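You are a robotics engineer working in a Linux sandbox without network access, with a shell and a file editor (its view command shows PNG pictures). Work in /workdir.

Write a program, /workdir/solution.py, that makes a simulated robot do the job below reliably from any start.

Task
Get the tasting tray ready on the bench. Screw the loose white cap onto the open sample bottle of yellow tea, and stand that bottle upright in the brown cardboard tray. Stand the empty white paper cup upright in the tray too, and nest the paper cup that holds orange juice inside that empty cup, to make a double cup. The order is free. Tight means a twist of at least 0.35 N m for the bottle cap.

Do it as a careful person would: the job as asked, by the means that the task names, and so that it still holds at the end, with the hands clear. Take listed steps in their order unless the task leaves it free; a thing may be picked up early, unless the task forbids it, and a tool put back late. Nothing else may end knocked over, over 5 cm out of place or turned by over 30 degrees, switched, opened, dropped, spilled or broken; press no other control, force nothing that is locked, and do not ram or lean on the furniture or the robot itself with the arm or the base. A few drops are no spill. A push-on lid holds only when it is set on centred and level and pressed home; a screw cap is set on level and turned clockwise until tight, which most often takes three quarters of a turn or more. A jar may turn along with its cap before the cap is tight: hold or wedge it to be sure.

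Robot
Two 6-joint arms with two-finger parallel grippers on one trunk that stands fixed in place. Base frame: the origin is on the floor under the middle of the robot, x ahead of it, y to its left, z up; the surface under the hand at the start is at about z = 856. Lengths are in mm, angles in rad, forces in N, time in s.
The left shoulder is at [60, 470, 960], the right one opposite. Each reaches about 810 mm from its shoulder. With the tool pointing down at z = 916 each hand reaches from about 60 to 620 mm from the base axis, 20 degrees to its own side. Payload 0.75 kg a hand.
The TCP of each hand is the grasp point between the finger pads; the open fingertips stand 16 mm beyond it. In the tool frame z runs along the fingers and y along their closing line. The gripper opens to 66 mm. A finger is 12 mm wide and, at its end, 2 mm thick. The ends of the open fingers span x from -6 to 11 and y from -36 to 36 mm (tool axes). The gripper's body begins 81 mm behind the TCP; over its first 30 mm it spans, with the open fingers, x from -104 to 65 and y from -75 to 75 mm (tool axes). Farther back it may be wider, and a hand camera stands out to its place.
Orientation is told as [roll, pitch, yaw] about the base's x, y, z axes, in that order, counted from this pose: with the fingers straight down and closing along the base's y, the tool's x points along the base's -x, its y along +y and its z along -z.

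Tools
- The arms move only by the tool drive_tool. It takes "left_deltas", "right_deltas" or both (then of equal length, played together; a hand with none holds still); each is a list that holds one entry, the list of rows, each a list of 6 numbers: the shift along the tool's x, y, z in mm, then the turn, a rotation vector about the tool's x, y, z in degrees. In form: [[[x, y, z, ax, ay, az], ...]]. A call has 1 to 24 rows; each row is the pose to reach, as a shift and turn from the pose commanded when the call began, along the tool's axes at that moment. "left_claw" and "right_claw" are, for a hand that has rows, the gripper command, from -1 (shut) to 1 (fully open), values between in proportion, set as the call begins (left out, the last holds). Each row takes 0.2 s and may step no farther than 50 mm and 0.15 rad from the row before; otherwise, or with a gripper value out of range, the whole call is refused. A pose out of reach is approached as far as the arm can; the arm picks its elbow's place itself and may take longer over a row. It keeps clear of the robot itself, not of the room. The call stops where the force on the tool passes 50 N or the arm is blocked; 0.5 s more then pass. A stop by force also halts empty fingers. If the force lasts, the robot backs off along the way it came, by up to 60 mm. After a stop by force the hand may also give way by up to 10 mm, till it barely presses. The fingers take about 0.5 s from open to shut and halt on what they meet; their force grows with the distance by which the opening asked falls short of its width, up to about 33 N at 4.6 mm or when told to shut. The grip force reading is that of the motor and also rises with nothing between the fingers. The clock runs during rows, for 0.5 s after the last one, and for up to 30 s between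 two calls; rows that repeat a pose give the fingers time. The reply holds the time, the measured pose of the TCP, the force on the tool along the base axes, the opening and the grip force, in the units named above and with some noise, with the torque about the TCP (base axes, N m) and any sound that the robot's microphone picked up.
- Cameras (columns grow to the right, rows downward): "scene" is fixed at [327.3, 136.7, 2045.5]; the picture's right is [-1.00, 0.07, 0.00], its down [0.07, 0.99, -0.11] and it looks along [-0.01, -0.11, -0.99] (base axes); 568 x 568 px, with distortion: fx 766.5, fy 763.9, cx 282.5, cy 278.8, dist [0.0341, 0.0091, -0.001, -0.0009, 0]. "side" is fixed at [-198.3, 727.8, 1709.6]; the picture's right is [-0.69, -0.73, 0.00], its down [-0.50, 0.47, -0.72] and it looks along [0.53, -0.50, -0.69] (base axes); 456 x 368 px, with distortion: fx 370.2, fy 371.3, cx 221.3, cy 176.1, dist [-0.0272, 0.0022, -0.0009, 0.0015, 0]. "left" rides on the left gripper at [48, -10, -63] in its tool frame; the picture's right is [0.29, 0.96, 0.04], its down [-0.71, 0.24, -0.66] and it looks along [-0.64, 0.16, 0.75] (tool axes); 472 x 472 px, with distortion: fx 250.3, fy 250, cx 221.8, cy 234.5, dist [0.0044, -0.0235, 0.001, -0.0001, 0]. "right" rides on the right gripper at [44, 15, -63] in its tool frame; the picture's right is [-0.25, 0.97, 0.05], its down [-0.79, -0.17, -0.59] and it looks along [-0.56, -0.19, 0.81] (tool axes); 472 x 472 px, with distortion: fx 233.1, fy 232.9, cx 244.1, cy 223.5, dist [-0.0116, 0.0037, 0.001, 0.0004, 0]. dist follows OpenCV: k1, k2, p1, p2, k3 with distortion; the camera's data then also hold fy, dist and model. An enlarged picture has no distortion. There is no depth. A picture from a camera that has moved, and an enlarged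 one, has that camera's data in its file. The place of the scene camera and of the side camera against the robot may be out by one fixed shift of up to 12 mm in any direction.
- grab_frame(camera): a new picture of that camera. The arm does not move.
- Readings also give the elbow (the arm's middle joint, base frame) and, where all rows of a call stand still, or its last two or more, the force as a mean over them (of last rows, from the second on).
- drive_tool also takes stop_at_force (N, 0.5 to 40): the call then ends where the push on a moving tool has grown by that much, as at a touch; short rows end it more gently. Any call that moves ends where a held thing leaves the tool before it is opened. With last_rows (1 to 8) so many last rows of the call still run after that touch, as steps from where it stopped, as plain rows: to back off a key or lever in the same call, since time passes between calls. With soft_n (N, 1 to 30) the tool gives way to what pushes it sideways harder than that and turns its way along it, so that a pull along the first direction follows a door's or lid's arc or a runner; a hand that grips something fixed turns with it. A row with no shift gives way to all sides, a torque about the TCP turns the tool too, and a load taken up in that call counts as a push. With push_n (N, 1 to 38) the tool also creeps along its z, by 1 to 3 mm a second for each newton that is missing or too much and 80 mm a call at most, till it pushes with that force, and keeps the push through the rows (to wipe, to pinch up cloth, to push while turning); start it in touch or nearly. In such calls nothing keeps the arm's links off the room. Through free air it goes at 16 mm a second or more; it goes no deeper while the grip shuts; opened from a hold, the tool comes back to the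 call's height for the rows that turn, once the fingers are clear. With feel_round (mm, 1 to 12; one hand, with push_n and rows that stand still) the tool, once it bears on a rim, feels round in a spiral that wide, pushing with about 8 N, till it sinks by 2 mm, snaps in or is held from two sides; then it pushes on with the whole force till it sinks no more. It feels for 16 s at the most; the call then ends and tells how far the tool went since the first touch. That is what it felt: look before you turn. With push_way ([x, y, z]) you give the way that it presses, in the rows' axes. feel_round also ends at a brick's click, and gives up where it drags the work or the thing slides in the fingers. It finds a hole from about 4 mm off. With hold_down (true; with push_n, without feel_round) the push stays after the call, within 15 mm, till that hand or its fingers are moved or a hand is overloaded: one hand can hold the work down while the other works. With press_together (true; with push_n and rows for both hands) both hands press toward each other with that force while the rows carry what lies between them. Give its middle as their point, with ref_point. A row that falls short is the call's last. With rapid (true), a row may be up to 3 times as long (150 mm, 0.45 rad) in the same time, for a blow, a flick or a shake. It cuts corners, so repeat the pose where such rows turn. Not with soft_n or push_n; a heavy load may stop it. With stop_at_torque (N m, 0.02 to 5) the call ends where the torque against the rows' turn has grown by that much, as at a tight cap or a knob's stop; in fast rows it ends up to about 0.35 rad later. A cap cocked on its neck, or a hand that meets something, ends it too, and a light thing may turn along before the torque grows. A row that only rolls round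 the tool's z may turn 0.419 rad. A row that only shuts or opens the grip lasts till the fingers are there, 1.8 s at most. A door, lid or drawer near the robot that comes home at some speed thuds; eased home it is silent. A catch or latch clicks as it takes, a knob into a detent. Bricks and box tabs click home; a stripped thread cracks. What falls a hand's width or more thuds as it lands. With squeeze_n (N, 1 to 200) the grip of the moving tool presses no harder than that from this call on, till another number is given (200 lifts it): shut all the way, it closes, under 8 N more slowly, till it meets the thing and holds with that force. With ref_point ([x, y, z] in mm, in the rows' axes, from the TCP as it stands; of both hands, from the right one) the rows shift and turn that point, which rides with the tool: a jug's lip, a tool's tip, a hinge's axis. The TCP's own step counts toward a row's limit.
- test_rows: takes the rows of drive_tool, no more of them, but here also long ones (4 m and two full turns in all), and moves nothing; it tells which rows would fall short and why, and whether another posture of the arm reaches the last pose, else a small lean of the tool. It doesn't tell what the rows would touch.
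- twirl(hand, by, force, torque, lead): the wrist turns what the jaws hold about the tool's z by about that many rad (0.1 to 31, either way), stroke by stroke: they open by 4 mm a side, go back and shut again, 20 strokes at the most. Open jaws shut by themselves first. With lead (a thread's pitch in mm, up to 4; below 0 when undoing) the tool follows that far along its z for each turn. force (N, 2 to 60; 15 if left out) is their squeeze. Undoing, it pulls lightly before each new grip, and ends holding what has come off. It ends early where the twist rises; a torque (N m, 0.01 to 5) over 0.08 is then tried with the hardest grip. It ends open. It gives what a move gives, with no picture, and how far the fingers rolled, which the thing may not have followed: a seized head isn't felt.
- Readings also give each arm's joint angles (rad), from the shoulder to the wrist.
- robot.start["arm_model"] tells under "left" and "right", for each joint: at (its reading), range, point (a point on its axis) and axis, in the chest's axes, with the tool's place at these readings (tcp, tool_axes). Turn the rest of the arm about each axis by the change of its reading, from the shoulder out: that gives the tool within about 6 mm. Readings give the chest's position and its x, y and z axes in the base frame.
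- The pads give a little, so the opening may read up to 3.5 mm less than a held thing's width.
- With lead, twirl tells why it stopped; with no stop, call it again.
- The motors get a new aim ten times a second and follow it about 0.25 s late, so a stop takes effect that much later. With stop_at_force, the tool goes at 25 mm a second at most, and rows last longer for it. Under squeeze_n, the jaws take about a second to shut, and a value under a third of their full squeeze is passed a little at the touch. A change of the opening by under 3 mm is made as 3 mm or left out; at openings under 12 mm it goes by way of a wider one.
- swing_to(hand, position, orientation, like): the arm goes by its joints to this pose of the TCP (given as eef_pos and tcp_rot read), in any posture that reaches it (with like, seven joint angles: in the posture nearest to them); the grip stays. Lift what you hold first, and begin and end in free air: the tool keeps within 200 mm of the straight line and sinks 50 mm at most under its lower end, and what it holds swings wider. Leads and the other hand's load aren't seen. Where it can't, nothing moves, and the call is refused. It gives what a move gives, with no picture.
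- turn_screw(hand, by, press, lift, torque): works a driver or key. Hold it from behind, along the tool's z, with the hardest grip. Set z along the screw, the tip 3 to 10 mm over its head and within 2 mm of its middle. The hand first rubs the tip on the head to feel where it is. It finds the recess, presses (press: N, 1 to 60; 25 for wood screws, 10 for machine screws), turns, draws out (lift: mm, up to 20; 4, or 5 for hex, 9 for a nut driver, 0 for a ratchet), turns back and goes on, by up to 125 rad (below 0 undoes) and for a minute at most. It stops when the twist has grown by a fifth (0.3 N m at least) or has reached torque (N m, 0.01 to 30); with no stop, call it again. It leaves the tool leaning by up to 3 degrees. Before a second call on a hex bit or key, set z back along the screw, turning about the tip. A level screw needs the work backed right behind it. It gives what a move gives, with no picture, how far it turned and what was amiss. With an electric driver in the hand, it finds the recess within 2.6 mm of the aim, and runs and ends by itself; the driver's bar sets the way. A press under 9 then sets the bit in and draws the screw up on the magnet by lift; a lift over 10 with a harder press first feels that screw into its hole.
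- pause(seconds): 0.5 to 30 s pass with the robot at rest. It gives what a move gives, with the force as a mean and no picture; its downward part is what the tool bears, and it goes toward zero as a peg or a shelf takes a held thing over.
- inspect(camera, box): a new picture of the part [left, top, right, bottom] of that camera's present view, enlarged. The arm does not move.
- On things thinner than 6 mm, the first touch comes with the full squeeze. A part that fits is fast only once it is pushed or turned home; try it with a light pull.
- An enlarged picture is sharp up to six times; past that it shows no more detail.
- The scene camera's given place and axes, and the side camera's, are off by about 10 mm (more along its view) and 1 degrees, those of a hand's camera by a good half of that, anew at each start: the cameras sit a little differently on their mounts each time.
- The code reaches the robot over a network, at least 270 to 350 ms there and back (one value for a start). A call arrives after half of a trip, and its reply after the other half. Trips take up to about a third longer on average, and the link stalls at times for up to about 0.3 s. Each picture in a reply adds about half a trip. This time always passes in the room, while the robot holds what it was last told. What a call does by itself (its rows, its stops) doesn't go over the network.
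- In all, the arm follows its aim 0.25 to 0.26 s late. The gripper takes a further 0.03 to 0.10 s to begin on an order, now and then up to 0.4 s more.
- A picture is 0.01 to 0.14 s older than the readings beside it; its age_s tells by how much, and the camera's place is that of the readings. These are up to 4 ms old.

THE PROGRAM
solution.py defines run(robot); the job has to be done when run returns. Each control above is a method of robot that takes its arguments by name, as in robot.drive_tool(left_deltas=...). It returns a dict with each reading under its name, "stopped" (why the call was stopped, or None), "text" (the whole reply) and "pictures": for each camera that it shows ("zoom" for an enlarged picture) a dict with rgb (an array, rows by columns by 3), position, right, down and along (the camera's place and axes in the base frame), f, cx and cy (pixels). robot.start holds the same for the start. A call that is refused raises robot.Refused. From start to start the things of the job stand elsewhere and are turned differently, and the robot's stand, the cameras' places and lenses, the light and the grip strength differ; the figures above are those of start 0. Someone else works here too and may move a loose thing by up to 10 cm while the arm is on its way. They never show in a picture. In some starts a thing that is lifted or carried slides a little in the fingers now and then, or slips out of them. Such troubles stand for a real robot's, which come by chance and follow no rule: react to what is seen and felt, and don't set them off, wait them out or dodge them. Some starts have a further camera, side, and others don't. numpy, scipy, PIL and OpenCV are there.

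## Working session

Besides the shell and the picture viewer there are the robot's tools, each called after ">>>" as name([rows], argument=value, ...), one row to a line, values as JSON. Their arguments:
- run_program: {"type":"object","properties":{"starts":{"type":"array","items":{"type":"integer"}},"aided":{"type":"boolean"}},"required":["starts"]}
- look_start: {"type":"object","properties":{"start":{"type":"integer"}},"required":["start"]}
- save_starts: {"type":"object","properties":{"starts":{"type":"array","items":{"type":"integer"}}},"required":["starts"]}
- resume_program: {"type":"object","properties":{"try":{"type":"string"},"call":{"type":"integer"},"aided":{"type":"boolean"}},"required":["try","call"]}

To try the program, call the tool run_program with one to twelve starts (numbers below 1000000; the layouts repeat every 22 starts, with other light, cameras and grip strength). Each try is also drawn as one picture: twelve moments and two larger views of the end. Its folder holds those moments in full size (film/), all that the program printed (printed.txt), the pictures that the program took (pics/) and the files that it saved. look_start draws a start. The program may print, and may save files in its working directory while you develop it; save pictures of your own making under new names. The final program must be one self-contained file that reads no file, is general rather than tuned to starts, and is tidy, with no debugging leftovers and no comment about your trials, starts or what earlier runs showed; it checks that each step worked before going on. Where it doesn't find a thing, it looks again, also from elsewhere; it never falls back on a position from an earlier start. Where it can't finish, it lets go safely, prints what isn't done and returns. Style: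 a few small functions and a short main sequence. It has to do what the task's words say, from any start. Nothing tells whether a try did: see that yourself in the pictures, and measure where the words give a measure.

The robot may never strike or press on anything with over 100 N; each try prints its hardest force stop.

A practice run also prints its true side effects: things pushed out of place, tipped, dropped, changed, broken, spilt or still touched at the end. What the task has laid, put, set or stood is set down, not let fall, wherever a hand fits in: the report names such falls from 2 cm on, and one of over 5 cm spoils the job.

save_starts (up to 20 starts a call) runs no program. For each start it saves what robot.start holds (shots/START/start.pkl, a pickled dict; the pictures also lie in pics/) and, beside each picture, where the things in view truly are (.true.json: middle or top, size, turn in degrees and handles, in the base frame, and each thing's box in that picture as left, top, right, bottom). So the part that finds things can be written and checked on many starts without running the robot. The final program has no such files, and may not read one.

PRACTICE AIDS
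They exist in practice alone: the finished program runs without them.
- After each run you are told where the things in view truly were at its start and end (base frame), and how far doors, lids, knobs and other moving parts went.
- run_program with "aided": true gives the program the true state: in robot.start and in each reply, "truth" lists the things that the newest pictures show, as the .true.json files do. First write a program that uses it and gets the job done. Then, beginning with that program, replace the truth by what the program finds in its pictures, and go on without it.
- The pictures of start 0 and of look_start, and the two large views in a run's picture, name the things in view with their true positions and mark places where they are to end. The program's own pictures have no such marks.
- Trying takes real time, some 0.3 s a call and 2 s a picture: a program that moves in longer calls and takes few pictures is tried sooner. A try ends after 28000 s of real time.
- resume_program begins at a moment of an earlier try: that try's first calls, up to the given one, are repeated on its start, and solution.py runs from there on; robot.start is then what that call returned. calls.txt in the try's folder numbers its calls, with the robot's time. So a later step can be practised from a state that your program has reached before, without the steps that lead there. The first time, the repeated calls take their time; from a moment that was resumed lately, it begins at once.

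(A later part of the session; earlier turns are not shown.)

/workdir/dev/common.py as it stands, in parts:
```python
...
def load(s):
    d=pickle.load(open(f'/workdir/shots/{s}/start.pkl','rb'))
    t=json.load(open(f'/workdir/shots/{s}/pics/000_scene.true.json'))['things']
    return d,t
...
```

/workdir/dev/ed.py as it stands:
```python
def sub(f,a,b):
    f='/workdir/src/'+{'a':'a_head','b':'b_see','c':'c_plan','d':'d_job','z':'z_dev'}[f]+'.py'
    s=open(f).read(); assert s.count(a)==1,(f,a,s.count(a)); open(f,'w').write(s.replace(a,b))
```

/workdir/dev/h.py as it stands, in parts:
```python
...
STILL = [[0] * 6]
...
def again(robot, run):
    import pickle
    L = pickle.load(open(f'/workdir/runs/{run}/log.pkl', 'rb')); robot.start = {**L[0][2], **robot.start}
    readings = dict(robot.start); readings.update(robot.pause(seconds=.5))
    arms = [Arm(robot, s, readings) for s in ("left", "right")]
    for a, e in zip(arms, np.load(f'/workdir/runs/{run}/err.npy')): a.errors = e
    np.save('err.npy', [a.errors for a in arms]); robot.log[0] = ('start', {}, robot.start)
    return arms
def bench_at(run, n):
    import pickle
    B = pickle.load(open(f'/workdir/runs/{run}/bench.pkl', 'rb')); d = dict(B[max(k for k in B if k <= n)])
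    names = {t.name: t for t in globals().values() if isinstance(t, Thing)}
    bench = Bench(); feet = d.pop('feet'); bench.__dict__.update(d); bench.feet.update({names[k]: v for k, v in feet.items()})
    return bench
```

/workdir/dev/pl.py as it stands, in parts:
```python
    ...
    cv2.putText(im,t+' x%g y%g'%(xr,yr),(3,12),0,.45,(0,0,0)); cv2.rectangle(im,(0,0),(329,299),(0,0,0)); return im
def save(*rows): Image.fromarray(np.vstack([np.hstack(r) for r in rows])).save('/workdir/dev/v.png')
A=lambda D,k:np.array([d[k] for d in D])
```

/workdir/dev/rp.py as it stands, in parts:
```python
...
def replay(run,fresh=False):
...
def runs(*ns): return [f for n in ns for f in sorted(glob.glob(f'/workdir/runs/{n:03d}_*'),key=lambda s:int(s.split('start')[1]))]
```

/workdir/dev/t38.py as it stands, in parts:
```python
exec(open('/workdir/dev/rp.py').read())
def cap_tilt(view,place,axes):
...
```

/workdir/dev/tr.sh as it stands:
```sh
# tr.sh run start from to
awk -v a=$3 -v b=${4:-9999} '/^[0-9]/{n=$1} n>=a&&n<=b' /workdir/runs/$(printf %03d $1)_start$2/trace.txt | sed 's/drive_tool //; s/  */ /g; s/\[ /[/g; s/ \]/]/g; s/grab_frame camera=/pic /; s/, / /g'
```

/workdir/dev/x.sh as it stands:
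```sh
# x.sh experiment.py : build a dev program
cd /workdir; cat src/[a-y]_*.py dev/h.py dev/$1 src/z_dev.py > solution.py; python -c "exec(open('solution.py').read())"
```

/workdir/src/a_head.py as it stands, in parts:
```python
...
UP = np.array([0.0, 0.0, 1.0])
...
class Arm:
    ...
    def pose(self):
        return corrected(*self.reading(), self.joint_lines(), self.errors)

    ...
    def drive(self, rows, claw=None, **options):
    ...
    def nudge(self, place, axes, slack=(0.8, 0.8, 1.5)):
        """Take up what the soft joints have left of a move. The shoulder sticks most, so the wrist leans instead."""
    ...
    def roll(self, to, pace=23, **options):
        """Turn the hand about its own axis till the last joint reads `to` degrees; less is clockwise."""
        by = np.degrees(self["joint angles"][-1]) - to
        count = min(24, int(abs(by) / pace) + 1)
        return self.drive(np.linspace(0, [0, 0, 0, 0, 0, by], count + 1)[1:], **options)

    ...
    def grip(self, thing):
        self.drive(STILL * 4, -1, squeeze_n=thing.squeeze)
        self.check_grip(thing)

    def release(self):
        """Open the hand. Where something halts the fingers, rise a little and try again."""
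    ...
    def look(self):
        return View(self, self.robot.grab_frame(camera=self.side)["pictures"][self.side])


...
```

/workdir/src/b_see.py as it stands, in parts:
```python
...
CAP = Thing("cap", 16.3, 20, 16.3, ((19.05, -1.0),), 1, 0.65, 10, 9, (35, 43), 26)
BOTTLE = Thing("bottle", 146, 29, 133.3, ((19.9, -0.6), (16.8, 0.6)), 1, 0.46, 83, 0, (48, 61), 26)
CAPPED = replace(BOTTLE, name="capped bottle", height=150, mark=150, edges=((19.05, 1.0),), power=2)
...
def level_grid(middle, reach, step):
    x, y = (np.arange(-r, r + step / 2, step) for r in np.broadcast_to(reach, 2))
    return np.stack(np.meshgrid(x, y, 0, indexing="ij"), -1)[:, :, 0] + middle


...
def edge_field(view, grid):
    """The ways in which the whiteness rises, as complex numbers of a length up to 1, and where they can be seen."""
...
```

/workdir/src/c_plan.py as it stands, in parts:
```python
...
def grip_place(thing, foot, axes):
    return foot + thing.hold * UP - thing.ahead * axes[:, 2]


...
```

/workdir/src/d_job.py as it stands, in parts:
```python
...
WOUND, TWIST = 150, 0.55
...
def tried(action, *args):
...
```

```bash
cd /workdir/dev && cat h.py && python - <<'E'
from ed import sub
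sub('d','''    for _ in range(5):
        stopped = left.roll(-WOUND, 13, push_n=4, stop_at_torque=0.4)["stopped"]
        left.look()  # dev
        left.release()
        left.roll(WOUND)
        left.nudge(place, left.pose()[1], (1.2, 1.2, 3))
        left.grip(CAP)
        if stopped and ease_tight(left):
            left.look()  # dev
            return
    raise''','''    stopped = False
    for _ in range(6):
        regrip_cap(left, place)
        left.look()  # dev
        if stopped and ease_tight(left):
            left.look()  # dev
            return
        stopped = left.roll(-WOUND, 13, push_n=4, stop_at_torque=0.4)["stopped"]
        left.look()  # dev
    raise''')
sub('d','''def ease_tight(left):''','''def regrip_cap(left, place):
    """Let go gently, so that a cocked cap settles level on the neck, wind the wrist back and grip again."""
    for squeeze in (10, 4, 1):
        left.drive(STILL * 2, -1, squeeze_n=squeeze)
    left.release()
    left.look()  # dev
    left.roll(WOUND)
    left.nudge(place, left.pose()[1], (1.2, 1.2, 3))
    left.grip(CAP)


def ease_tight(left):''')
E
for s in 111 105 102 107; do grep -n "feel_round\|== screw_down" ../runs/041_start$s/trace.txt | cut -c1-50; done
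```

```text
def mv(arm, place, axes, pace=20):
    r = arm.move(place, axes, pace)
    here, now = arm.pose()
    note('err', here - place, Rotation.from_matrix(now @ axes.T).as_rotvec(degrees=True))
    return r
def tr(robot, cam='scene'):
    t = robot.grab_frame(camera=cam)['truth']
    for x in t:
        if x['name'] in ('tea sample bottle', 'paper tasting cup') or (x['name'] == 'bottle cap' and x['centre'][1] < 420 and x['centre'][0] < 600): note(x['name'], *[f'{k}={v}' for k, v in x.items() if k not in ('box', 'name', 'size')])
    return t
STILL = [[0] * 6]
def begin(robot):
    readings = dict(robot.start)
    left, right = arms = [Arm(robot, s, readings) for s in ("left", "right")]
    views = survey(arms); calibrate(arms, views); np.save('err.npy', [a.errors for a in arms])
    cap, s = best_circle(views[::2], CAP, np.r_[WORK_MIDDLE, ROUGH_BENCH + CAP.height], WORK_REACH, 2, (-8, 0, 8))
    cap, s = best_circle(views[::2], CAP, cap, 8, .5, np.arange(-7, 8)); bench = cap[2] - CAP.height
    ring, s = best_circle(views[::2], BOTTLE, np.r_[WORK_MIDDLE, bench + BOTTLE.height], WORK_REACH, 1.25)
    ring, s = best_circle(views[::2], BOTTLE, ring, 4, .5, np.arange(-3, 4))
    note(cap, ring, bench)
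    return left, right, views, cap, ring, bench
def again(robot, run):
    import pickle
    L = pickle.load(open(f'/workdir/runs/{run}/log.pkl', 'rb')); robot.start = {**L[0][2], **robot.start}
    readings = dict(robot.start); readings.update(robot.pause(seconds=.5))
    arms = [Arm(robot, s, readings) for s in ("left", "right")]
    for a, e in zip(arms, np.load(f'/workdir/runs/{run}/err.npy')): a.errors = e
    np.save('err.npy', [a.errors for a in arms]); robot.log[0] = ('start', {}, robot.start)
    return arms
def bench_at(run, n):
    import pickle
    B = pickle.load(open(f'/workdir/runs/{run}/bench.pkl', 'rb')); d = dict(B[max(k for k in B if k <= n)])
    names = {t.name: t for t in globals().values() if isinstance(t, Thing)}
    bench = Bench(); feet = d.pop('feet'); bench.__dict__.update(d); bench.feet.update({names[k]: v for k, v in feet.items()})
    return bench
363:163 297.2 drive_tool push_n=6 feel_round=4 lef
368:   # == screw_down
369:167 301.9 drive_tool push_n=6 feel_round=4 lef
374:   # == screw_down
372:168 291.0 drive_tool push_n=6 feel_round=4 lef
377:   # == screw_down
427:188 318.8 drive_tool push_n=6 feel_round=4 lef
431:   # == screw_down
```

```bash
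cd /workdir/dev && cat >> h.py <<'E'
def which(robot, pattern):
    import pickle, glob
    for d in sorted(glob.glob(f'/workdir/runs/{pattern}')):
        for line in open(d + '/trace.txt'):
            w = line.split()
            if len(w) > 2 and w[1] == str(robot.start['time']):
                r = pickle.load(open(d + '/log.pkl', 'rb'))[int(w[0])][2]
                if np.allclose(r['left_eef_pos'] + r['right_eef_pos'], list(robot.start['left_eef_pos']) + list(robot.start['right_eef_pos']), atol=3):
                    run = d.split('/')[-1]; return again(robot, run), bench_at(run, int(w[0]) + 1)
E
cat > e19.py <<'E'
def run(robot):
    (left,right),bench=which(robot,'041_*')
    tried(screw_down,left,grip_place(CAP,bench.feet[CAPPED]+(CAPPED.height-CAP.height)*UP,left.pose()[1]))
E
cd ..; sh dev/x.sh e19.py
```

```text
(no output)
```

>>> resume_program(try="041_start111", call=163, aided=true)

```text
start 111: the program crashed; ended at 299 s after 1 calls; force stops 0; side effects: tea sample is still touched; tea sample/cap is still touched; picture: runs/042_start111/film.png
truly, at the start (base frame, mm): tea sample bottle middle [485.0, 227.0, 929.0], turned 162.0 degrees; delivery tray top [451.0, 49.0, 860.0], turned 11.0 degrees; paper tasting cup middle [325.0, -157.0, 889.0], turned 125.0 degrees; paper tasting cup middle [446.0, -145.0, 889.0], turned 9.0 degrees; bottle cap middle [571.0, 688.0, 1048.0], turned -98.0 degrees; bottle cap middle [586.0, 789.0, 1053.0], turned -73.0 degrees; cardboard delivery tray middle [451.0, 49.0, 885.0], turned 11.0 degrees; orange juice bottle middle [571.0, 688.0, 954.0], turned -98.0 degrees; peach tea bottle middle [586.0, 789.0, 957.0], turned -73.0 degrees; bottle cap middle [615.0, 590.0, 1053.0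], turned -88.0 degrees; delivery card middle [555.0, -50.0, 856.0], turned -75.0 degrees; oolong tea bottle middle [615.0, 590.0, 957.0], turned -88.0 degrees; bottle cap middle [327.0, 264.0, 864.0], turned -38.0 degrees; spares drawer middle [382.0, -224.0, 729.0], slid to 0.0 (shut 0.0, open 330.0); tag drawer middle [348.0, 561.0, 729.0], slid to 0.0 (shut 0.0, open 330.0); kitchen scale tare button middle [654.0, -115.0, 874.0], slid to -0.0 (shut 0.0, open 2.0)
truly, at the end (base frame, mm): tea sample bottle middle [310.0, 151.0, 929.0], turned 129.0 degrees; delivery tray top [452.0, 52.0, 860.0], turned 10.0 degrees; paper tasting cup middle [399.0, 6.0, 893.0], turned 79.0 degrees; paper tasting cup middle [399.0, 6.0, 917.0], turned 30.0 degrees; bottle cap middle [311.0, 147.0, 1005.0], turned 100.0 degrees; cardboard delivery tray middle [452.0, 52.0, 885.0], turned 10.0 degrees; stationery drawer middle [365.0, 168.0, 729.0], slid to 0.0 (shut 0.0, open 330.0); delivery card middle [556.0, -49.0, 856.0], turned -75.0 degrees; spares drawer middle [382.0, -224.0, 729.0], slid to 0.0 (shut 0.0, open 330.0); kitchen scale tare button middle [654.0, -115.0, 874.0], slid to -0.0 (shut 0.0, open 2.0)
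truly, parts that move: spares drawer slides from 0 (shut) to 330 (open) mm: 0 at the start, 0 to 0 on the way, 0 at the end; tag drawer slides from 0 (shut) to 330 (open) mm: 0 at the start, 0 to 0 on the way, 0 at the end; kitchen scale tare button slides from 0 (shut) to 2 (open) mm: -0 at the start, -0 to -0 on the way, -0 at the end; stationery drawer slides from 0 (shut) to 330 (open) mm: 0 at the start, 0 to 0 on the way, 0 at the end; print button slides from 0 (shut) to 3 (open) mm: -0 at the start, -0 to -0 on the way, -0 at the end; power button slides from 0 (shut) to 3 (open) mm: -0 at the start, -0 to -0 on the way, -0 at the end; sticker roll lid turns from 0 (shut) to 105 (open) degrees: -0 at the start, -0 to -0 on the way, -0 at the end
Traceback (most recent call last):
  File "solution.py", line 1000, in run
    try: _run(_P)
         ~~~~^^^^
  File "solution.py", line 955, in run
    tried(screw_down,left,grip_place(CAP,bench.feet[CAPPED]+(CAPPED.height-CAP.height)*UP,left.pose()[1]))
                                         ~~~~~~~~~~^^^^^^^^
  File "solution.py", line 485, in __missing__
    raise Unfinished(f"the {thing.name} was not found")
<run_path>.Unfinished: the capped bottle was not found
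```

>>> resume_program(try="041_start102", call=168, aided=true)

```text
start 102: the program crashed; ended at 293 s after 1 calls; force stops 0; side effects: tea sample is still touched; tea sample/cap is still touched; picture: runs/043_start102/film.png
truly, at the start (base frame, mm): tea sample bottle middle [419.0, 33.0, 938.0], turned -65.0 degrees; delivery tray top [429.0, -100.0, 869.0], turned -12.0 degrees; paper tasting cup middle [348.0, -302.0, 898.0], turned -49.0 degrees; paper tasting cup middle [464.0, -321.0, 898.0], turned -125.0 degrees; bottle cap middle [315.0, 37.0, 873.0], turned -108.0 degrees; cardboard delivery tray middle [429.0, -100.0, 894.0], turned -12.0 degrees; stationery drawer middle [377.0, 12.0, 738.0], slid to 0.0 (shut 0.0, open 330.0); delivery card middle [600.0, -229.0, 865.0], turned -99.0 degrees
truly, at the end (base frame, mm): tea sample bottle middle [359.0, 137.0, 938.0], turned -61.0 degrees; delivery tray top [429.0, -100.0, 869.0], turned -12.0 degrees; paper tasting cup middle [448.0, -132.0, 902.0], turned -25.0 degrees; paper tasting cup middle [448.0, -132.0, 926.0], turned -106.0 degrees; bottle cap middle [360.0, 134.0, 1013.0], turned 48.0 degrees; stationery drawer middle [377.0, 12.0, 738.0], slid to 0.0 (shut 0.0, open 330.0); cardboard delivery tray middle [429.0, -100.0, 894.0], turned -12.0 degrees; tag drawer middle [382.0, 405.0, 738.0], slid to 0.0 (shut 0.0, open 330.0); bottle cap middle [650.0, 418.0, 1062.0], turned -91.0 degrees; oolong tea bottle middle [650.0, 418.0, 966.0], turned -91.0 degrees; bottle cap middle [780.0, 234.0, 1006.0], turned 40.0 degrees; green tea bottle middle [780.0, 234.0, 938.0], turned 40.0 degrees; delivery card middle [600.0, -229.0, 865.0], turned -99.0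 degrees
truly, parts that move: stationery drawer slides from 0 (shut) to 330 (open) mm: 0 at the start, 0 to 0 on the way, 0 at the end; spares drawer slides from 0 (shut) to 330 (open) mm: 0 at the start, 0 to 0 on the way, 0 at the end; tag drawer slides from 0 (shut) to 330 (open) mm: 0 at the start, 0 to 0 on the way, 0 at the end; kitchen scale tare button slides from 0 (shut) to 2 (open) mm: -0 at the start, -0 to -0 on the way, -0 at the end; power button slides from 0 (shut) to 3 (open) mm: -0 at the start, -0 to -0 on the way, -0 at the end; print button slides from 0 (shut) to 3 (open) mm: -0 at the start, -0 to -0 on the way, -0 at the end; sticker roll lid turns from 0 (shut) to 105 (open) degrees: -0 at the start, -0 to -0 on the way, -0 at the end
Traceback (most recent call last):
  File "solution.py", line 1000, in run
    try: _run(_P)
         ~~~~^^^^
  File "solution.py", line 955, in run
    tried(screw_down,left,grip_place(CAP,bench.feet[CAPPED]+(CAPPED.height-CAP.height)*UP,left.pose()[1]))
                                         ~~~~~~~~~~^^^^^^^^
  File "solution.py", line 485, in __missing__
    raise Unfinished(f"the {thing.name} was not found")
<run_path>.Unfinished: the capped bottle was not found
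```

>>> resume_program(try="041_start105", call=167, aided=true)

```text
start 105: the program crashed; ended at 304 s after 1 calls; force stops 0; side effects: tea sample is still touched; tea sample/cap is still touched; picture: runs/044_start105/film.png
truly, at the start (base frame, mm): tea sample bottle middle [433.0, 310.0, 941.0], turned -131.0 degrees; delivery tray top [461.0, 19.0, 872.0], turned -13.0 degrees; paper tasting cup middle [373.0, -110.0, 901.0], turned -35.0 degrees; paper tasting cup middle [421.0, -179.0, 901.0], turned -118.0 degrees; bottle cap middle [334.0, 266.0, 876.0], turned -48.0 degrees; cardboard delivery tray middle [461.0, 19.0, 897.0], turned -13.0 degrees; sponge middle [530.0, -403.0, 884.0]; stationery drawer middle [407.0, 158.0, 741.0], slid to 0.0 (shut 0.0, open 330.0)
truly, at the end (base frame, mm): tea sample bottle middle [335.0, 157.0, 941.0], turned -158.0 degrees; delivery tray top [461.0, 20.0, 872.0], turned -13.0 degrees; paper tasting cup middle [466.0, -8.0, 905.0], turned 22.0 degrees; paper tasting cup middle [466.0, -8.0, 930.0], turned -110.0 degrees; bottle cap middle [337.0, 153.0, 1016.0], turned 87.0 degrees; cardboard delivery tray middle [461.0, 20.0, 897.0], turned -13.0 degrees; stationery drawer middle [407.0, 158.0, 741.0], slid to 0.0 (shut 0.0, open 330.0); delivery card middle [571.0, -162.0, 868.0], turned -78.0 degrees
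truly, parts that move: stationery drawer slides from 0 (shut) to 330 (open) mm: 0 at the start, 0 to 0 on the way, 0 at the end; spares drawer slides from 0 (shut) to 330 (open) mm: 0 at the start, 0 to 0 on the way, 0 at the end; tag drawer slides from 0 (shut) to 330 (open) mm: 0 at the start, 0 to 0 on the way, 0 at the end; print button slides from 0 (shut) to 3 (open) mm: -0 at the start, -0 to -0 on the way, -0 at the end; power button slides from 0 (shut) to 3 (open) mm: -0 at the start, -0 to -0 on the way, -0 at the end; kitchen scale tare button slides from 0 (shut) to 2 (open) mm: -0 at the start, -0 to -0 on the way, -0 at the end; sticker roll lid turns from 0 (shut) to 105 (open) degrees: -0 at the start, -0 to -0 on the way, -0 at the end
Traceback (most recent call last):
  File "solution.py", line 1000, in run
    try: _run(_P)
         ~~~~^^^^
  File "solution.py", line 955, in run
    tried(screw_down,left,grip_place(CAP,bench.feet[CAPPED]+(CAPPED.height-CAP.height)*UP,left.pose()[1]))
                                         ~~~~~~~~~~^^^^^^^^
  File "solution.py", line 485, in __missing__
    raise Unfinished(f"the {thing.name} was not found")
<run_path>.Unfinished: the capped bottle was not found
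```

```bash
cd /workdir/dev && sed -i 's/bench_at(run, int(w\[0\]) + 1)/bench_at(run, int(w[0]) + 1 - 0)/' h.py && cat > e19.py <<'E'
def run(robot):
    (left,right),bench=which(robot,'041_*')
    tried(screw_down,left,grip_place(CAP,bench.feet[BOTTLE]+(CAPPED.height-CAP.height)*UP,left.pose()[1]))
E
cd ..; sh dev/x.sh e19.py
```

```text
(no output)
```

>>> resume_program(try="041_start111", call=163, aided=true)

```text
start 111: the program ran to its end; ended at 418 s after 88 calls; force stops 0; side effects: tea sample is still touched; tea sample/cap is still touched; picture: runs/045_start111/film.png
truly, at the start (base frame, mm): tea sample bottle middle [485.0, 227.0, 929.0], turned 162.0 degrees; delivery tray top [451.0, 49.0, 860.0], turned 11.0 degrees; paper tasting cup middle [325.0, -157.0, 889.0], turned 125.0 degrees; paper tasting cup middle [446.0, -145.0, 889.0], turned 9.0 degrees; bottle cap middle [571.0, 688.0, 1048.0], turned -98.0 degrees; bottle cap middle [586.0, 789.0, 1053.0], turned -73.0 degrees; cardboard delivery tray middle [451.0, 49.0, 885.0], turned 11.0 degrees; orange juice bottle middle [571.0, 688.0, 954.0], turned -98.0 degrees; peach tea bottle middle [586.0, 789.0, 957.0], turned -73.0 degrees; bottle cap middle [615.0, 590.0, 1053.0], turned -88.0 degrees; delivery card middle [555.0, -50.0, 856.0], turned -75.0 degrees; oolong tea bottle middle [615.0, 590.0, 957.0], turned -88.0 degrees; bottle cap middle [327.0, 264.0, 864.0], turned -38.0 degrees; spares drawer middle [382.0, -224.0, 729.0], slid to 0.0 (shut 0.0, open 330.0); tag drawer middle [348.0, 561.0, 729.0], slid to 0.0 (shut 0.0, open 330.0); kitchen scale tare button middle [654.0, -115.0, 874.0], slid to -0.0 (shut 0.0, open 2.0)
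truly, at the end (base frame, mm): tea sample bottle middle [308.0, 149.0, 929.0], turned 128.0 degrees; delivery tray top [452.0, 52.0, 860.0], turned 10.0 degrees; paper tasting cup middle [399.0, 6.0, 893.0], turned 79.0 degrees; paper tasting cup middle [399.0, 6.0, 917.0], turned 30.0 degrees; bottle cap middle [307.0, 147.0, 998.0], turned -58.0 degrees; cardboard delivery tray middle [452.0, 52.0, 885.0], turned 10.0 degrees; stationery drawer middle [365.0, 168.0, 729.0], slid to 0.0 (shut 0.0, open 330.0); delivery card middle [556.0, -49.0, 856.0], turned -75.0 degrees; spares drawer middle [382.0, -224.0, 729.0], slid to 0.0 (shut 0.0, open 330.0); kitchen scale tare button middle [654.0, -115.0, 874.0], slid to -0.0 (shut 0.0, open 2.0)
truly, parts that move: spares drawer slides from 0 (shut) to 330 (open) mm: 0 at the start, 0 to 0 on the way, 0 at the end; tag drawer slides from 0 (shut) to 330 (open) mm: 0 at the start, 0 to 0 on the way, 0 at the end; kitchen scale tare button slides from 0 (shut) to 2 (open) mm: -0 at the start, -0 to -0 on the way, -0 at the end; stationery drawer slides from 0 (shut) to 330 (open) mm: 0 at the start, 0 to 0 on the way, 0 at the end
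```

```bash
cd /workdir && sh dev/tr.sh 45 111 0 | grep -v " err\|pic left\|T cup\|T tray" | cut -c1-135
```

```text
1 298.8 pause seconds=0.5
 # == screw_down
2 300.1 squeeze_n=10 left 2x[0. 0. 0. 0. 0. 0.] left_claw=-1.0 -> [309.0 150.2 1013.5] F[1.0 -0.7 1.2] Tz0.0 w38.2 g10.9
3 301.4 squeeze_n=4 left 2x[0. 0. 0. 0. 0. 0.] left_claw=-1.0 -> [309.0 150.2 1013.5] F[0.5 -0.9 1.8] Tz-0.01 w38.6 g4.4
4 302.7 squeeze_n=1 left 2x[0. 0. 0. 0. 0. 0.] left_claw=-1.0 -> [309.0 150.2 1013.5] F[0.2 -1.1 1.4] Tz0.02 w38.6 g3.3
5 303.9 left 1x[0. 0. 0. 0. 0. 0.] left_claw=1.0 -> [309.0 150.2 1013.5] F[1.0 -0.4 0.9] Tz0.03 w65.5 g0.1
 T bottle [310 151 929] yaw 129.0 tilt 1 foot 855.0
 T cap [312 147 1004] yaw 100.0 tilt 20 foot 988.0
7 305.6 left 1x[0. 0. 0. 0. 0. -0.1] -> [309.0 150.2 1013.5] F[0.6 -0.2 1.3] Tz0.02 w65.5 g0.1
8 307.0 left 3x[-0.9 3.6 7.4 -0.2 -0.3 0.1] -> [306.9 150.0 1007.9] F[7.0 -5.8 5.9] Tz-0.05 w65.5 g0.2
9 309.6 squeeze_n=26 left 4x[0. 0. 0. 0. 0. 0.] left_claw=-1.0 -> [307.3 150.5 1007.3] F[6.0 -6.6 6.2] Tz0.0 w38.0 g25.5
 T bottle [310 151 929] yaw 129.0 tilt 0 foot 855.0
 T cap [309 148 1004] yaw 98.0 tilt 20 foot 989.0
11 311.8 push_n=4 stop_at_torque=0.4 left 24x[0. 0. 0. 0. 0. 300.2] -> [306.3 148.5 1006.4] F[0.1 1.0 3.1] Tz-0.53 w38.0 g25.6 !! stopp
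 T bottle [310 149 929] yaw 132.0 tilt 0 foot 855.0
 T cap [309 147 1004] yaw 71.0 tilt 19 foot 988.0
13 313.6 squeeze_n=10 left 2x[0. 0. 0. 0. 0. 0.] left_claw=-1.0 -> [306.0 148.7 1007.0] F[-6.2 6.1 0.5] Tz0.01 w38.2 g11.4
14 314.8 squeeze_n=4 left 2x[0. 0. 0. 0. 0. 0.] left_claw=-1.0 -> [306.0 148.7 1007.0] F[-2.9 2.1 0.1] Tz-0.01 w38.4 g4.2
15 316.1 squeeze_n=1 left 2x[0. 0. 0. 0. 0. 0.] left_claw=-1.0 -> [306.5 148.4 1007.0] F[3.7 -5.6 3.6] Tz0.03 w38.4 g3.5
16 317.4 left 1x[0. 0. 0. 0. 0. 0.] left_claw=1.0 -> [306.5 149.5 1006.7] F[-5.6 6.5 -3.8] Tz0.02 w65.5 g0.0
 T cap [309 147 1004] yaw 72.0 tilt 20 foot 988.0
18 319.2 left 2x[0. 0. 0. 0. 0. -26.6] -> [306.8 149.7 1006.7] F[-0.8 1.5 -0.1] Tz-0.01 w65.5 g0.1
19 321.6 squeeze_n=26 left 4x[0. 0. 0. 0. 0. 0.] left_claw=-1.0 -> [307.0 149.3 1006.7] F[-2.2 1.8 0.0] Tz0.02 w38.4 g24.9
 T cap [309 147 1004] yaw 71.0 tilt 20 foot 988.0
21 323.5 left 2x[0. 0. 0. 0. 0. 2.5] -> [307.0 149.3 1006.7] F[-3.8 4.7 0.1] Tz0.03 w38.4 g24.8
22 324.8 left 2x[0. 0. 0. 0. 0. 2.5] -> [307.3 149.1 1007.0] F[2.4 -3.9 3.6] Tz0.05 w38.4 g24.8
23 326.0 left 2x[0. 0. 0. 0. 0. 2.5] -> [306.9 149.5 1007.0] F[-0.6 0.8 0.0] Tz0.01 w38.4 g24.5
24 327.3 left 2x[0. 0. 0. 0. 0. 2.5] -> [307.1 149.5 1007.0] F[-3.3 3.9 -0.5] Tz0.02 w38.4 g24.7
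25 328.6 left 2x[0. 0. 0. 0. 0. 2.5] -> [306.9 149.4 1007.0] F[1.8 -2.9 4.2] Tz0.04 w38.4 g24.6
26 329.9 left 2x[0. 0. 0. 0. 0. 2.5] -> [307.0 149.4 1007.0] F[2.7 -3.9 4.1] Tz0.03 w38.4 g24.9
27 331.1 left 2x[0. 0. 0. 0. 0. 2.5] -> [307.0 149.4 1007.0] F[3.4 -2.9 3.6] Tz0.1 w38.4 g24.8
28 332.4 left 2x[0. 0. 0. 0. 0. 2.5] -> [307.1 149.4 1007.1] F[1.9 -3.7 7.6] Tz0.07 w38.4 g24.6
29 333.7 left 2x[0. 0. 0. 0. 0. 2.5] -> [307.0 149.3 1007.1] F[-4.0 4.4 0.2] Tz0.07 w38.4 g24.5
30 335.0 left 2x[0. 0. 0. 0. 0. 2.5] -> [307.0 149.3 1007.1] F[-2.5 1.8 0.8] Tz0.03 w38.4 g24.8
31 336.3 left 2x[0. 0. 0. 0. 0. 2.5] -> [307.0 149.3 1007.1] F[-3.5 5.0 -0.1] Tz0.08 w38.4 g24.4
32 337.6 left 2x[0. 0. 0. 0. 0. 2.5] -> [307.1 149.4 1007.1] F[2.6 -3.9 6.4] Tz0.05 w38.4 g24.0
33 338.9 left 2x[0. 0. 0. 0. 0. 2.5] -> [307.0 149.3 1007.1] F[-0.2 0.8 1.1] Tz0.02 w38.4 g24.8
34 340.2 left 2x[0. 0. 0. 0. 0. 2.5] -> [307.1 149.4 1007.1] F[4.9 -7.9 8.0] Tz0.05 w38.4 g25.0
35 342.4 push_n=4 stop_at_torque=0.4 left 21x[0. 0. 0. 0. 0. 265.3] -> [308.9 150.4 1005.6] F[-2.8 3.9 0.1] Tz-0.04 w38.4 g24.2 !! stop
 T bottle [312 149 929] yaw 131.0 tilt 1 foot 855.0
 T cap [311 149 1003] yaw -15.0 tilt 20 foot 988.0
37 344.1 squeeze_n=10 left 2x[0. 0. 0. 0. 0. 0.] left_claw=-1.0 -> [308.9 150.4 1005.6] F[1.3 -1.5 1.3] Tz-0.04 w38.6 g11.3
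38 345.4 squeeze_n=4 left 2x[0. 0. 0. 0. 0. 0.] left_claw=-1.0 -> [308.9 150.4 1005.6] F[0.7 -1.5 2.0] Tz-0.03 w39.1 g4.1
39 346.6 squeeze_n=1 left 2x[0. 0. 0. 0. 0. 0.] left_claw=-1.0 -> [308.9 150.4 1005.6] F[2.4 -2.0 1.6] Tz-0.06 w39.1 g4.0
40 347.9 left 1x[0. 0. 0. 0. 0. 0.] left_claw=1.0 -> [308.9 150.4 1005.6] F[2.0 -1.6 1.6] Tz-0.03 w66.0 g0.0
 T cap [311 149 1002] yaw -15.0 tilt 20 foot 987.0
42 350.1 left 4x[0. 0. 0. 0. 0. -87.5] -> [308.9 150.5 1005.6] F[0.6 -1.5 1.1] Tz-0.06 w66.0 g0.1
43 351.5 left 2x[2. 3.1 -5.7 -0.1 -0.2 0.2] -> [305.7 149.9 1008.4] F[-6.3 7.9 -7.3] Tz0.01 w66.0 g0.1
44 353.9 squeeze_n=26 left 4x[0. 0. 0. 0. 0. 0.] left_claw=-1.0 -> [307.3 150.9 1009.0] F[-0.1 0.6 0.2] Tz-0.04 w38.4 g24.2
 T bottle [311 149 929] yaw 132.0 tilt 1 foot 855.0
 T cap [309 150 1007] yaw -15.0 tilt 10 foot 995.0
46 355.7 left 2x[0. 0. 0. 0. 0. 2.5] -> [307.4 150.9 1009.0] F[0.8 1.0 0.1] Tz0.01 w38.4 g23.7
47 357.0 left 2x[0. 0. 0. 0. 0. 2.5] -> [307.5 150.7 1009.0] F[-1.1 3.7 -0.4] Tz0.04 w38.4 g24.6
48 358.3 left 2x[0. 0. 0. 0. 0. 2.5] -> [307.5 150.7 1009.0] F[-3.2 6.4 0.1] Tz0.07 w38.4 g24.3
49 359.6 left 2x[0. 0. 0. 0. 0. 2.5] -> [307.5 150.7 1009.0] F[-1.9 4.5 -0.2] Tz0.03 w38.4 g24.2
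50 360.9 left 2x[0. 0. 0. 0. 0. 2.5] -> [307.4 150.6 1009.1] F[-5.9 8.7 -1.8] Tz0.06 w38.4 g24.2
51 362.1 left 2x[0. 0. 0. 0. 0. 2.5] -> [307.3 150.4 1010.1] F[-1.8 5.2 -0.4] Tz0.07 w38.4 g23.9
52 363.4 left 2x[0. 0. 0. 0. 0. 2.5] -> [307.3 150.4 1010.1] F[-3.4 7.4 -0.4] Tz0.06 w38.4 g24.3
53 364.8 left 2x[0. 0. 0. 0. 0. 2.5] -> [307.6 150.3 1010.1] F[5.3 -4.5 2.6] Tz0.07 w38.4 g24.3
54 366.1 left 2x[0. 0. 0. 0. 0. 2.5] -> [307.5 150.5 1010.1] F[-4.5 7.8 -0.8] Tz0.01 w38.4 g24.6
55 367.6 left 2x[0. 0. 0. 0. 0. 2.5] -> [307.8 150.1 1010.1] F[-2.1 5.1 0.2] Tz0.01 w38.4 g23.9
56 368.9 left 2x[0. 0. 0. 0. 0. 2.5] -> [307.5 150.6 1010.2] F[-1.3 3.1 -1.6] Tz0.06 w38.4 g24.4
57 370.1 left 2x[0. 0. 0. 0. 0. 2.5] -> [307.6 150.6 1010.2] F[-1.4 3.8 -0.2] Tz0.05 w38.4 g23.9
58 371.4 left 2x[0. 0. 0. 0. 0. 2.5] -> [307.5 150.7 1010.2] F[-0.4 1.3 0.8] Tz0.06 w38.4 g23.9
59 372.7 left 2x[0. 0. 0. 0. 0. 2.5] -> [307.5 150.6 1010.2] F[-0.9 3.8 0.8] Tz0.06 w38.4 g24.2
60 377.8 push_n=4 stop_at_torque=0.4 left 21x[0. 0. 0. 0. 0. 265.9] -> [310.0 148.6 998.0] F[6.8 -3.4 15.1] Tz0.06 w38.2 g23.2
 T bottle [311 149 930] yaw 131.0 tilt 2 foot 855.0
 T cap [312 146 999] yaw 45.0 tilt 3 foot 989.0
62 379.6 squeeze_n=10 left 2x[0. 0. 0. 0. 0. 0.] left_claw=-1.0 -> [309.9 148.6 997.9] F[5.3 -3.6 13.4] Tz0.07 w38.2 g10.6
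63 380.8 squeeze_n=4 left 2x[0. 0. 0. 0. 0. 0.] left_claw=-1.0 -> [309.7 148.5 997.6] F[5.0 -2.7 11.7] Tz0.01 w38.4 g4.2
64 382.7 squeeze_n=1 left 2x[0. 0. 0. 0. 0. 0.] left_claw=-1.0 -> [309.6 149.0 995.0] F[-2.5 5.6 5.0] Tz0.05 w37.5 g3.7
65 384.0 left 1x[0. 0. 0. 0. 0. 0.] left_claw=1.0 -> [307.2 147.6 994.2] F[-1.2 3.4 0.9] Tz-0.03 w65.5 g0.1
 T bottle [312 149 930] yaw 131.0 tilt 2 foot 855.0
 T cap [312 146 999] yaw 44.0 tilt 2 foot 989.0
67 388.3 left 14x[0. 0. 0. 0. 0. -300.7] -> [306.7 147.1 993.2] F[-3.2 5.2 -0.6] Tz0.02 w65.5 g0.1
68 390.4 left 6x[-2.5 -0.9 -15.2 -0.8 -1.3 0.2] -> [304.7 151.1 1005.2] F[-8.7 13.1 -5.7] Tz0.03 w65.5 g0.0
69 391.6 left 2x[0.3 -1.6 -2.5 0.1 0.2 0.] -> [306.8 151.0 1007.9] F[-10.8 13.1 -6.6] Tz0.07 w65.5 g0.2
70 394.1 squeeze_n=26 left 4x[0. 0. 0. 0. 0. 0.] left_claw=-1.0 -> [308.3 152.2 1008.0] F[-2.4 3.7 -0.1] Tz-0.02 w38.4 g25.3
 T bottle [311 149 929] yaw 131.0 tilt 2 foot 855.0
 T cap [311 146 999] yaw 44.0 tilt 2 foot 989.0
72 397.6 push_n=4 stop_at_torque=0.4 left 24x[0. 0. 0. 0. 0. 299.3] -> [311.1 148.7 1007.1] F[4.2 -3.3 2.4] Tz-0.03 w38.6 g26.1 !! stop
 T bottle [308 149 930] yaw 128.0 tilt 2 foot 855.0
 T cap [306 147 998] yaw -48.0 tilt 2 foot 989.0
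74 399.6 squeeze_n=10 left 2x[0. 0. 0. 0. 0. 0.] left_claw=-1.0 -> [311.1 148.9 1007.1] F[0.5 0.2 0.9] Tz-0.04 w38.9 g10.5
75 400.8 squeeze_n=4 left 2x[0. 0. 0. 0. 0. 0.] left_claw=-1.0 -> [311.1 148.9 1007.1] F[0.3 0.0 -0.4] Tz-0.03 w39.1 g3.6
76 402.2 squeeze_n=1 left 2x[0. 0. 0. 0. 0. 0.] left_claw=-1.0 -> [311.1 149.0 1007.1] F[0.6 0.0 -1.0] Tz-0.04 w39.1 g3.4
77 403.5 left 1x[0. 0. 0. 0. 0. 0.] left_claw=1.0 -> [311.1 149.2 1007.2] F[0.5 0.0 -0.6] Tz-0.03 w66.0 g0.0
 T cap [307 147 998] yaw -50.0 tilt 2 foot 989.0
79 405.9 left 5x[0. 0. 0. 0. 0. -102.9] -> [310.3 149.7 1007.2] F[1.4 -1.3 1.2] Tz-0.07 w66.0 g0.0
80 407.2 left 2x[-2.4 4.9 -0.1 -0.7 -1.1 0.1] -> [306.4 150.7 1006.9] F[3.5 -2.2 0.2] Tz-0.03 w66.0 g0.1
81 409.9 squeeze_n=26 left 4x[0. 0. 0. 0. 0. 0.] left_claw=-1.0 -> [305.2 150.6 1007.1] F[-2.1 3.6 -0.8] Tz-0.02 w38.4 g25.2
 T bottle [309 148 929] yaw 128.0 tilt 2 foot 855.0
 T cap [308 147 998] yaw -50.0 tilt 2 foot 989.0
83 411.8 left 2x[0. 0. 0. 0. 0. 2.5] -> [305.0 150.7 1007.1] F[-2.7 4.1 -0.2] Tz0.1 w38.4 g25.1
84 413.0 left 2x[0. 0. 0. 0. 0. 2.5] -> [304.9 150.7 1007.1] F[0.4 1.3 -0.4] Tz0.13 w38.4 g24.9
85 414.3 left 2x[0. 0. 0. 0. 0. 2.5] -> [304.2 150.7 1006.9] F[-5.6 5.3 -1.8] Tz0.07 w38.4 g25.2
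86 415.7 left 2x[0. 0. 0. 0. 0. 2.5] -> [304.3 150.7 1006.9] F[3.2 -5.6 1.9] Tz0.45 w38.4 g25.4
87 416.9 left 2x[0. 0. 0. 0. 0. 2.5] -> [304.5 150.3 1007.0] F[-3.3 1.6 0.8] Tz0.87 w38.4 g24.7
 T bottle [308 149 929] yaw 128.0 tilt 2 foot 855.0
 T cap [307 147 998] yaw -58.0 tilt 2 foot 988.0
```

```bash
cd /workdir; cat > dev/t39.py <<'E'
exec(open('/workdir/dev/rp.py').read())
def look(v,left,r):
    left.readings=v.rd; p,R=left.pose(); flat=level_grid(0,26,0.5)
    return edge_field(v,p+(flat+(CAP.ahead-3)*UP)@R.T)[0]*(np.linalg.norm(flat,axis=2)<r)
def cc(a,b): return np.vdot(a,b).real/np.linalg.norm(a)/np.linalg.norm(b)
tiles=[]
for run in runs(*map(int,sys.argv[1:])):
    L,arms,V=replay(run); left=arms[0]
    push=[i for i,(n,k,r) in enumerate(L) if k.get('push_n')==6]
    if not push: continue
    held=[v for v in V if v.arm is left and v.n<push[0] and 35<v.rd['left_grip_width']<43]
    s=''
    for v in [v for v in V if v.arm is left and v.n>push[0]][:len(push)]:
        left.readings=v.rd; p,R=left.pose()
        c=min([x for x in v.truth if x['name']=='bottle cap'],key=lambda x:np.linalg.norm(x['centre']-p))
        s+=f" | t{c['tilt']:2d} "+' '.join('%.2f'%cc(look(held[-1],left,r)**k,look(v,left,r)**k) for r,k in((18,1),(20,1),(20,2),(22,2)))
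        if c['tilt']>9: tiles.append(np.vstack([cv2.resize(x.rgb[160:310,160:310],None,fx=1.5,fy=1.5) for x in(held[-1],v)]))
    print(run[-3:],s)
cv2.imwrite('/workdir/dev/v.png',np.hstack(tiles)[...,::-1])
E
python dev/t39.py 38 39 41
```

```text
t66  | t 0 0.76 0.76 0.67 0.67 | t 0 0.74 0.74 0.68 0.67
t68  | t 0 0.77 0.75 0.66 0.59
t69  | t 0 0.92 0.90 0.83 0.80
t72  | t 1 0.86 0.84 0.76 0.70
t73  | t 0 0.79 0.78 0.73 0.69
t74  | t 0 0.93 0.90 0.82 0.73
t76  | t 2 0.73 0.72 0.57 0.61 | t 1 0.82 0.79 0.67 0.65
t79  | t 0 0.83 0.84 0.76 0.76 | t 2 0.73 0.72 0.55 0.56
t81  | t 0 0.76 0.74 0.68 0.60
t82  | t 0 0.90 0.88 0.79 0.78 | t13 0.38 0.35 0.22 0.35
t85  | t 0 0.80 0.80 0.74 0.69
t87  | t 0 0.83 0.82 0.73 0.73 | t 1 0.76 0.71 0.62 0.60
t68  | t 1 0.80 0.80 0.74 0.67
t79  | t 0 0.81 0.81 0.69 0.66
t80  | t 5 0.54 0.50 0.39 0.38 | t19 0.38 0.35 0.18 0.17
t82  | t 0 0.89 0.84 0.71 0.74 | t 0 0.84 0.80 0.65 0.67
t83  | t 1 0.86 0.84 0.80 0.74
t84  | t 1 0.80 0.78 0.71 0.64
t85  | t 3 0.76 0.75 0.67 0.65 | t 4 0.71 0.71 0.61 0.56
t87  | t 0 0.68 0.67 0.55 0.55
100  | t 1 0.66 0.69 0.66 0.71 | t 1 0.58 0.62 0.55 0.58
102  | t 1 0.89 0.86 0.79 0.77 | t20 0.48 0.38 0.20 0.13
103  | t 0 0.70 0.71 0.65 0.67 | t 1 0.67 0.68 0.61 0.65
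104  | t 2 0.56 0.60 0.60 0.74 | t 0 0.40 0.40 0.35 0.45
105  | t14 0.65 0.61 0.44 0.36 | t22 0.57 0.52 0.32 0.25
106  | t 0 0.77 0.73 0.61 0.56
107  | t 0 0.94 0.93 0.90 0.88 | t10 0.72 0.65 0.45 0.42
108  | t 1 0.89 0.87 0.82 0.77 | t 1 0.80 0.77 0.69 0.64
109  | t 1 0.84 0.83 0.75 0.75
110  | t 1 0.61 0.55 0.45 0.42
111  | t 1 0.72 0.74 0.66 0.63 | t17 0.15 0.17 0.16 0.21
```

View /workdir/dev/v.png

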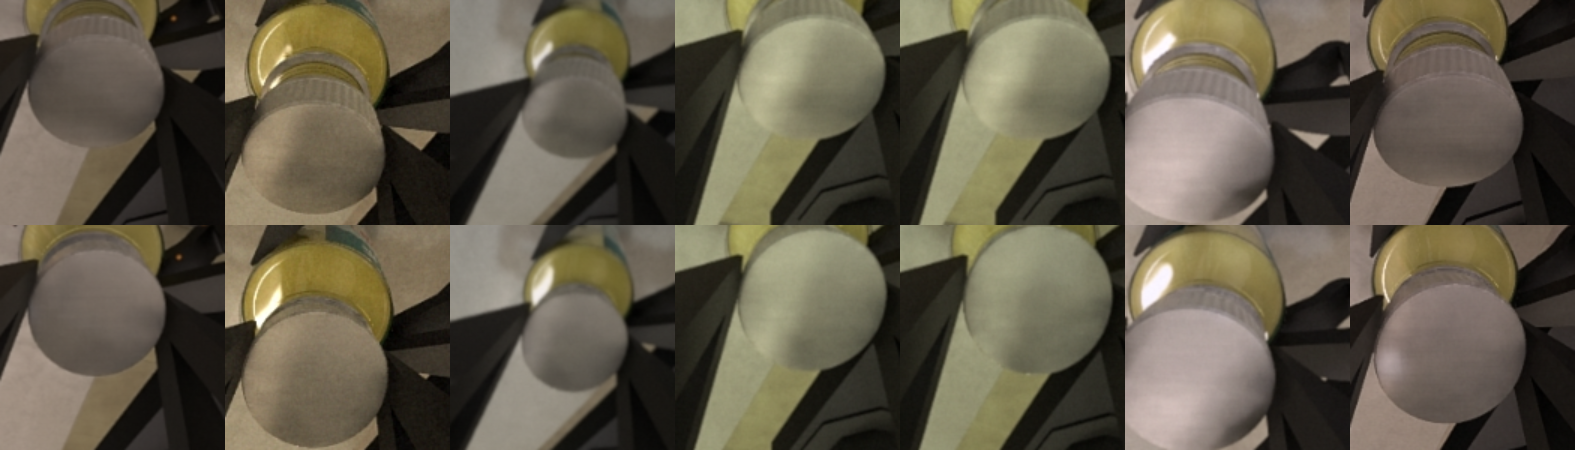

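```bash
cd /workdir && grep "views 22\|# 8[0-9][0-9]\.\|TROUBLE\|T tray" runs/041_start111/trace.txt | sed 's/  */ /g' | cut -c1-110 | head -42; echo; grep "capped.*views 22" runs/041_start103/trace.txt runs/041_start10[4-9]/trace.txt| sed 's/  */ /g' | cut -c10-110 | head -24
```

```text
 T tray [451, 49, 885] yaw 11.0 tilt 0 foot 855.0
 # find cap [330.2 264.9 872.8] vote 0.98 views 22
 # find bottle [488.9 226.8 989.8] vote 0.71 views 22
 # find double cup [ 313.2 -163.2 948. ] vote 0.16 views 22
 # find double cup [224.5 173.8 948. ] vote 0.12 views 22
 # find double cup [ 219.5 -360.5 948. ] vote 0.19 views 22
 # find empty cup [ 449.5 -147.5 923. ] vote 0.68 views 22
 # find empty cup [ 327. -159.5 923. ] vote 0.67 views 22
 # find juice cup [ 449.5 -147.5 923. ] vote 0.68 views 22
 # 856.5 [ -4. 244.] [456.1 47.8 856.5] [109.2 81.6]
 T tray [452, 52, 885] yaw 10.0 tilt 0 foot 855.0
 # TROUBLE the cap is not in the left hand
 # find cap [ 223.2 -305.1 872.8] vote 0.25 views 22
 # find cap [376.9 148.4 872.8] vote 0.37 views 22
 # find cap [ 230.2 -364.3 872.8] vote 0.23 views 22
 # find capped bottle [ 371.2 38.2 1011. ] vote 0.25 views 22
 # find capped bottle [ 333.9 -43. 1006.5] vote 0.37 views 22
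 # find capped bottle [ 370.9 -30.3 1011. ] vote 0.22 views 22
 # find double cup [400.8 5. 952.5] vote 0.68 views 22
 # 856.5 [ -4. 244.] [461.5 51.5 856.5] [106.6 80.5]
 # TROUBLE the bottle was not found
 # find cap [376.9 148.2 872.8] vote 0.42 views 22
 # find cap [258.9 133.9 872.8] vote 0.23 views 22
 # find cap [ 225.7 -340.6 872.8] vote 0.16 views 22
 # find capped bottle [ 372.2 -34.3 1006.5] vote 0.31 views 22
 # find capped bottle [ 372.4 43. 1006.5] vote 0.28 views 22
 # find capped bottle [ 305.4 159.4 1006.5] vote 0.22 views 22
 # find double cup [400.5 4.5 952.5] vote 0.68 views 22
 # 856.5 [ -4. 244.] [470.9 53. 856.5] [95.7 80.4]
 T tray [452, 52, 886] yaw 10.0 tilt 1 foot 855.0
 # TROUBLE the bottle was not found
 # find cap [376.9 148.4 872.8] vote 0.41 views 22
 # find cap [ 219.4 -328.6 872.8] vote 0.22 views 22
 # find cap [ 228.7 -368.1 872.8] vote 0.23 views 22
 # find capped bottle [ 397.9 -23.3 1011. ] vote 0.29 views 22
 # find capped bottle [ 397.9 58. 1011. ] vote 0.22 views 22
 # find capped bottle [ 302.2 159.4 1006.5] vote 0.21 views 22
 # find double cup [436.2 23. 952.5] vote 0.63 views 22
 # 856.5 [ -4. 244.] [461.7 50.8 856.5] [105.1 81.4]
 # TROUBLE its cap is not tight
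 # find cap [376.9 148.2 872.8] vote 0.43 views 22
 # find cap [ 219.7 -348.8 872.8] vote 0.25 views 22

start103/trace.txt: # find capped bottle [ 514.7 6.7 1011.5] vote 0.47 views 22
start103/trace.txt: # find capped bottle [ 514.2 7.7 1011.5] vote 0.28 views 22
start103/trace.txt: # find capped bottle [ 360.2 34.7 1007. ] vote 0.18 views 22
start103/trace.txt: # find capped bottle [ 218.9 -312.1 1007. ] vote 0.13 views 22
start103/trace.txt: # find capped bottle [ 514.2 8.4 1011.5] vote 0.28 views 22
start103/trace.txt: # find capped bottle [ 358.9 31.7 1007. ] vote 0.20 views 22
start103/trace.txt: # find capped bottle [ 541.7 -353.1 1007. ] vote 0.23 views 22
start103/trace.txt: # find capped bottle [ 215.9 -342.1 1007. ] vote 0.17 views 22
start103/trace.txt: # find capped bottle [ 565.5 -393.6 1007. ] vote 0.22 views 22
start103/trace.txt: # find capped bottle [ 246.2 -464.6 1007. ] vote 0.18 views 22
start103/trace.txt: # find capped bottle [ 563.7 -392.8 1007. ] vote 0.29 views 22
start103/trace.txt: # find capped bottle [ 217.2 -341.1 1007. ] vote 0.15 views 22
start103/trace.txt: # find capped bottle [ 247.2 -461.6 1007. ] vote 0.16 views 22
start103/trace.txt: # find capped bottle [ 514.7 7.2 1011.5] vote 0.50 views 22
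start104/trace.txt: # find capped bottle [ 532.5 68. 1020. ] vote 0.73 views 22
start105/trace.txt: # find capped bottle [ 409.7 58.5 1020. ] vote 0.67 views 22
start106/trace.txt: # find capped bottle [ 367.9 -36.5 1013.5] vote 0.83 views 22
start107/trace.txt: # find capped bottle [ 409.7 -79. 1020.5] vote 0.84 views 22
start108/trace.txt: # find capped bottle [ 478.7 17.2 1006.5] vote 0.73 views 22
start109/trace.txt: # find capped bottle [ 479.7 113.7 1009.5] vote 0.72 views 22
```

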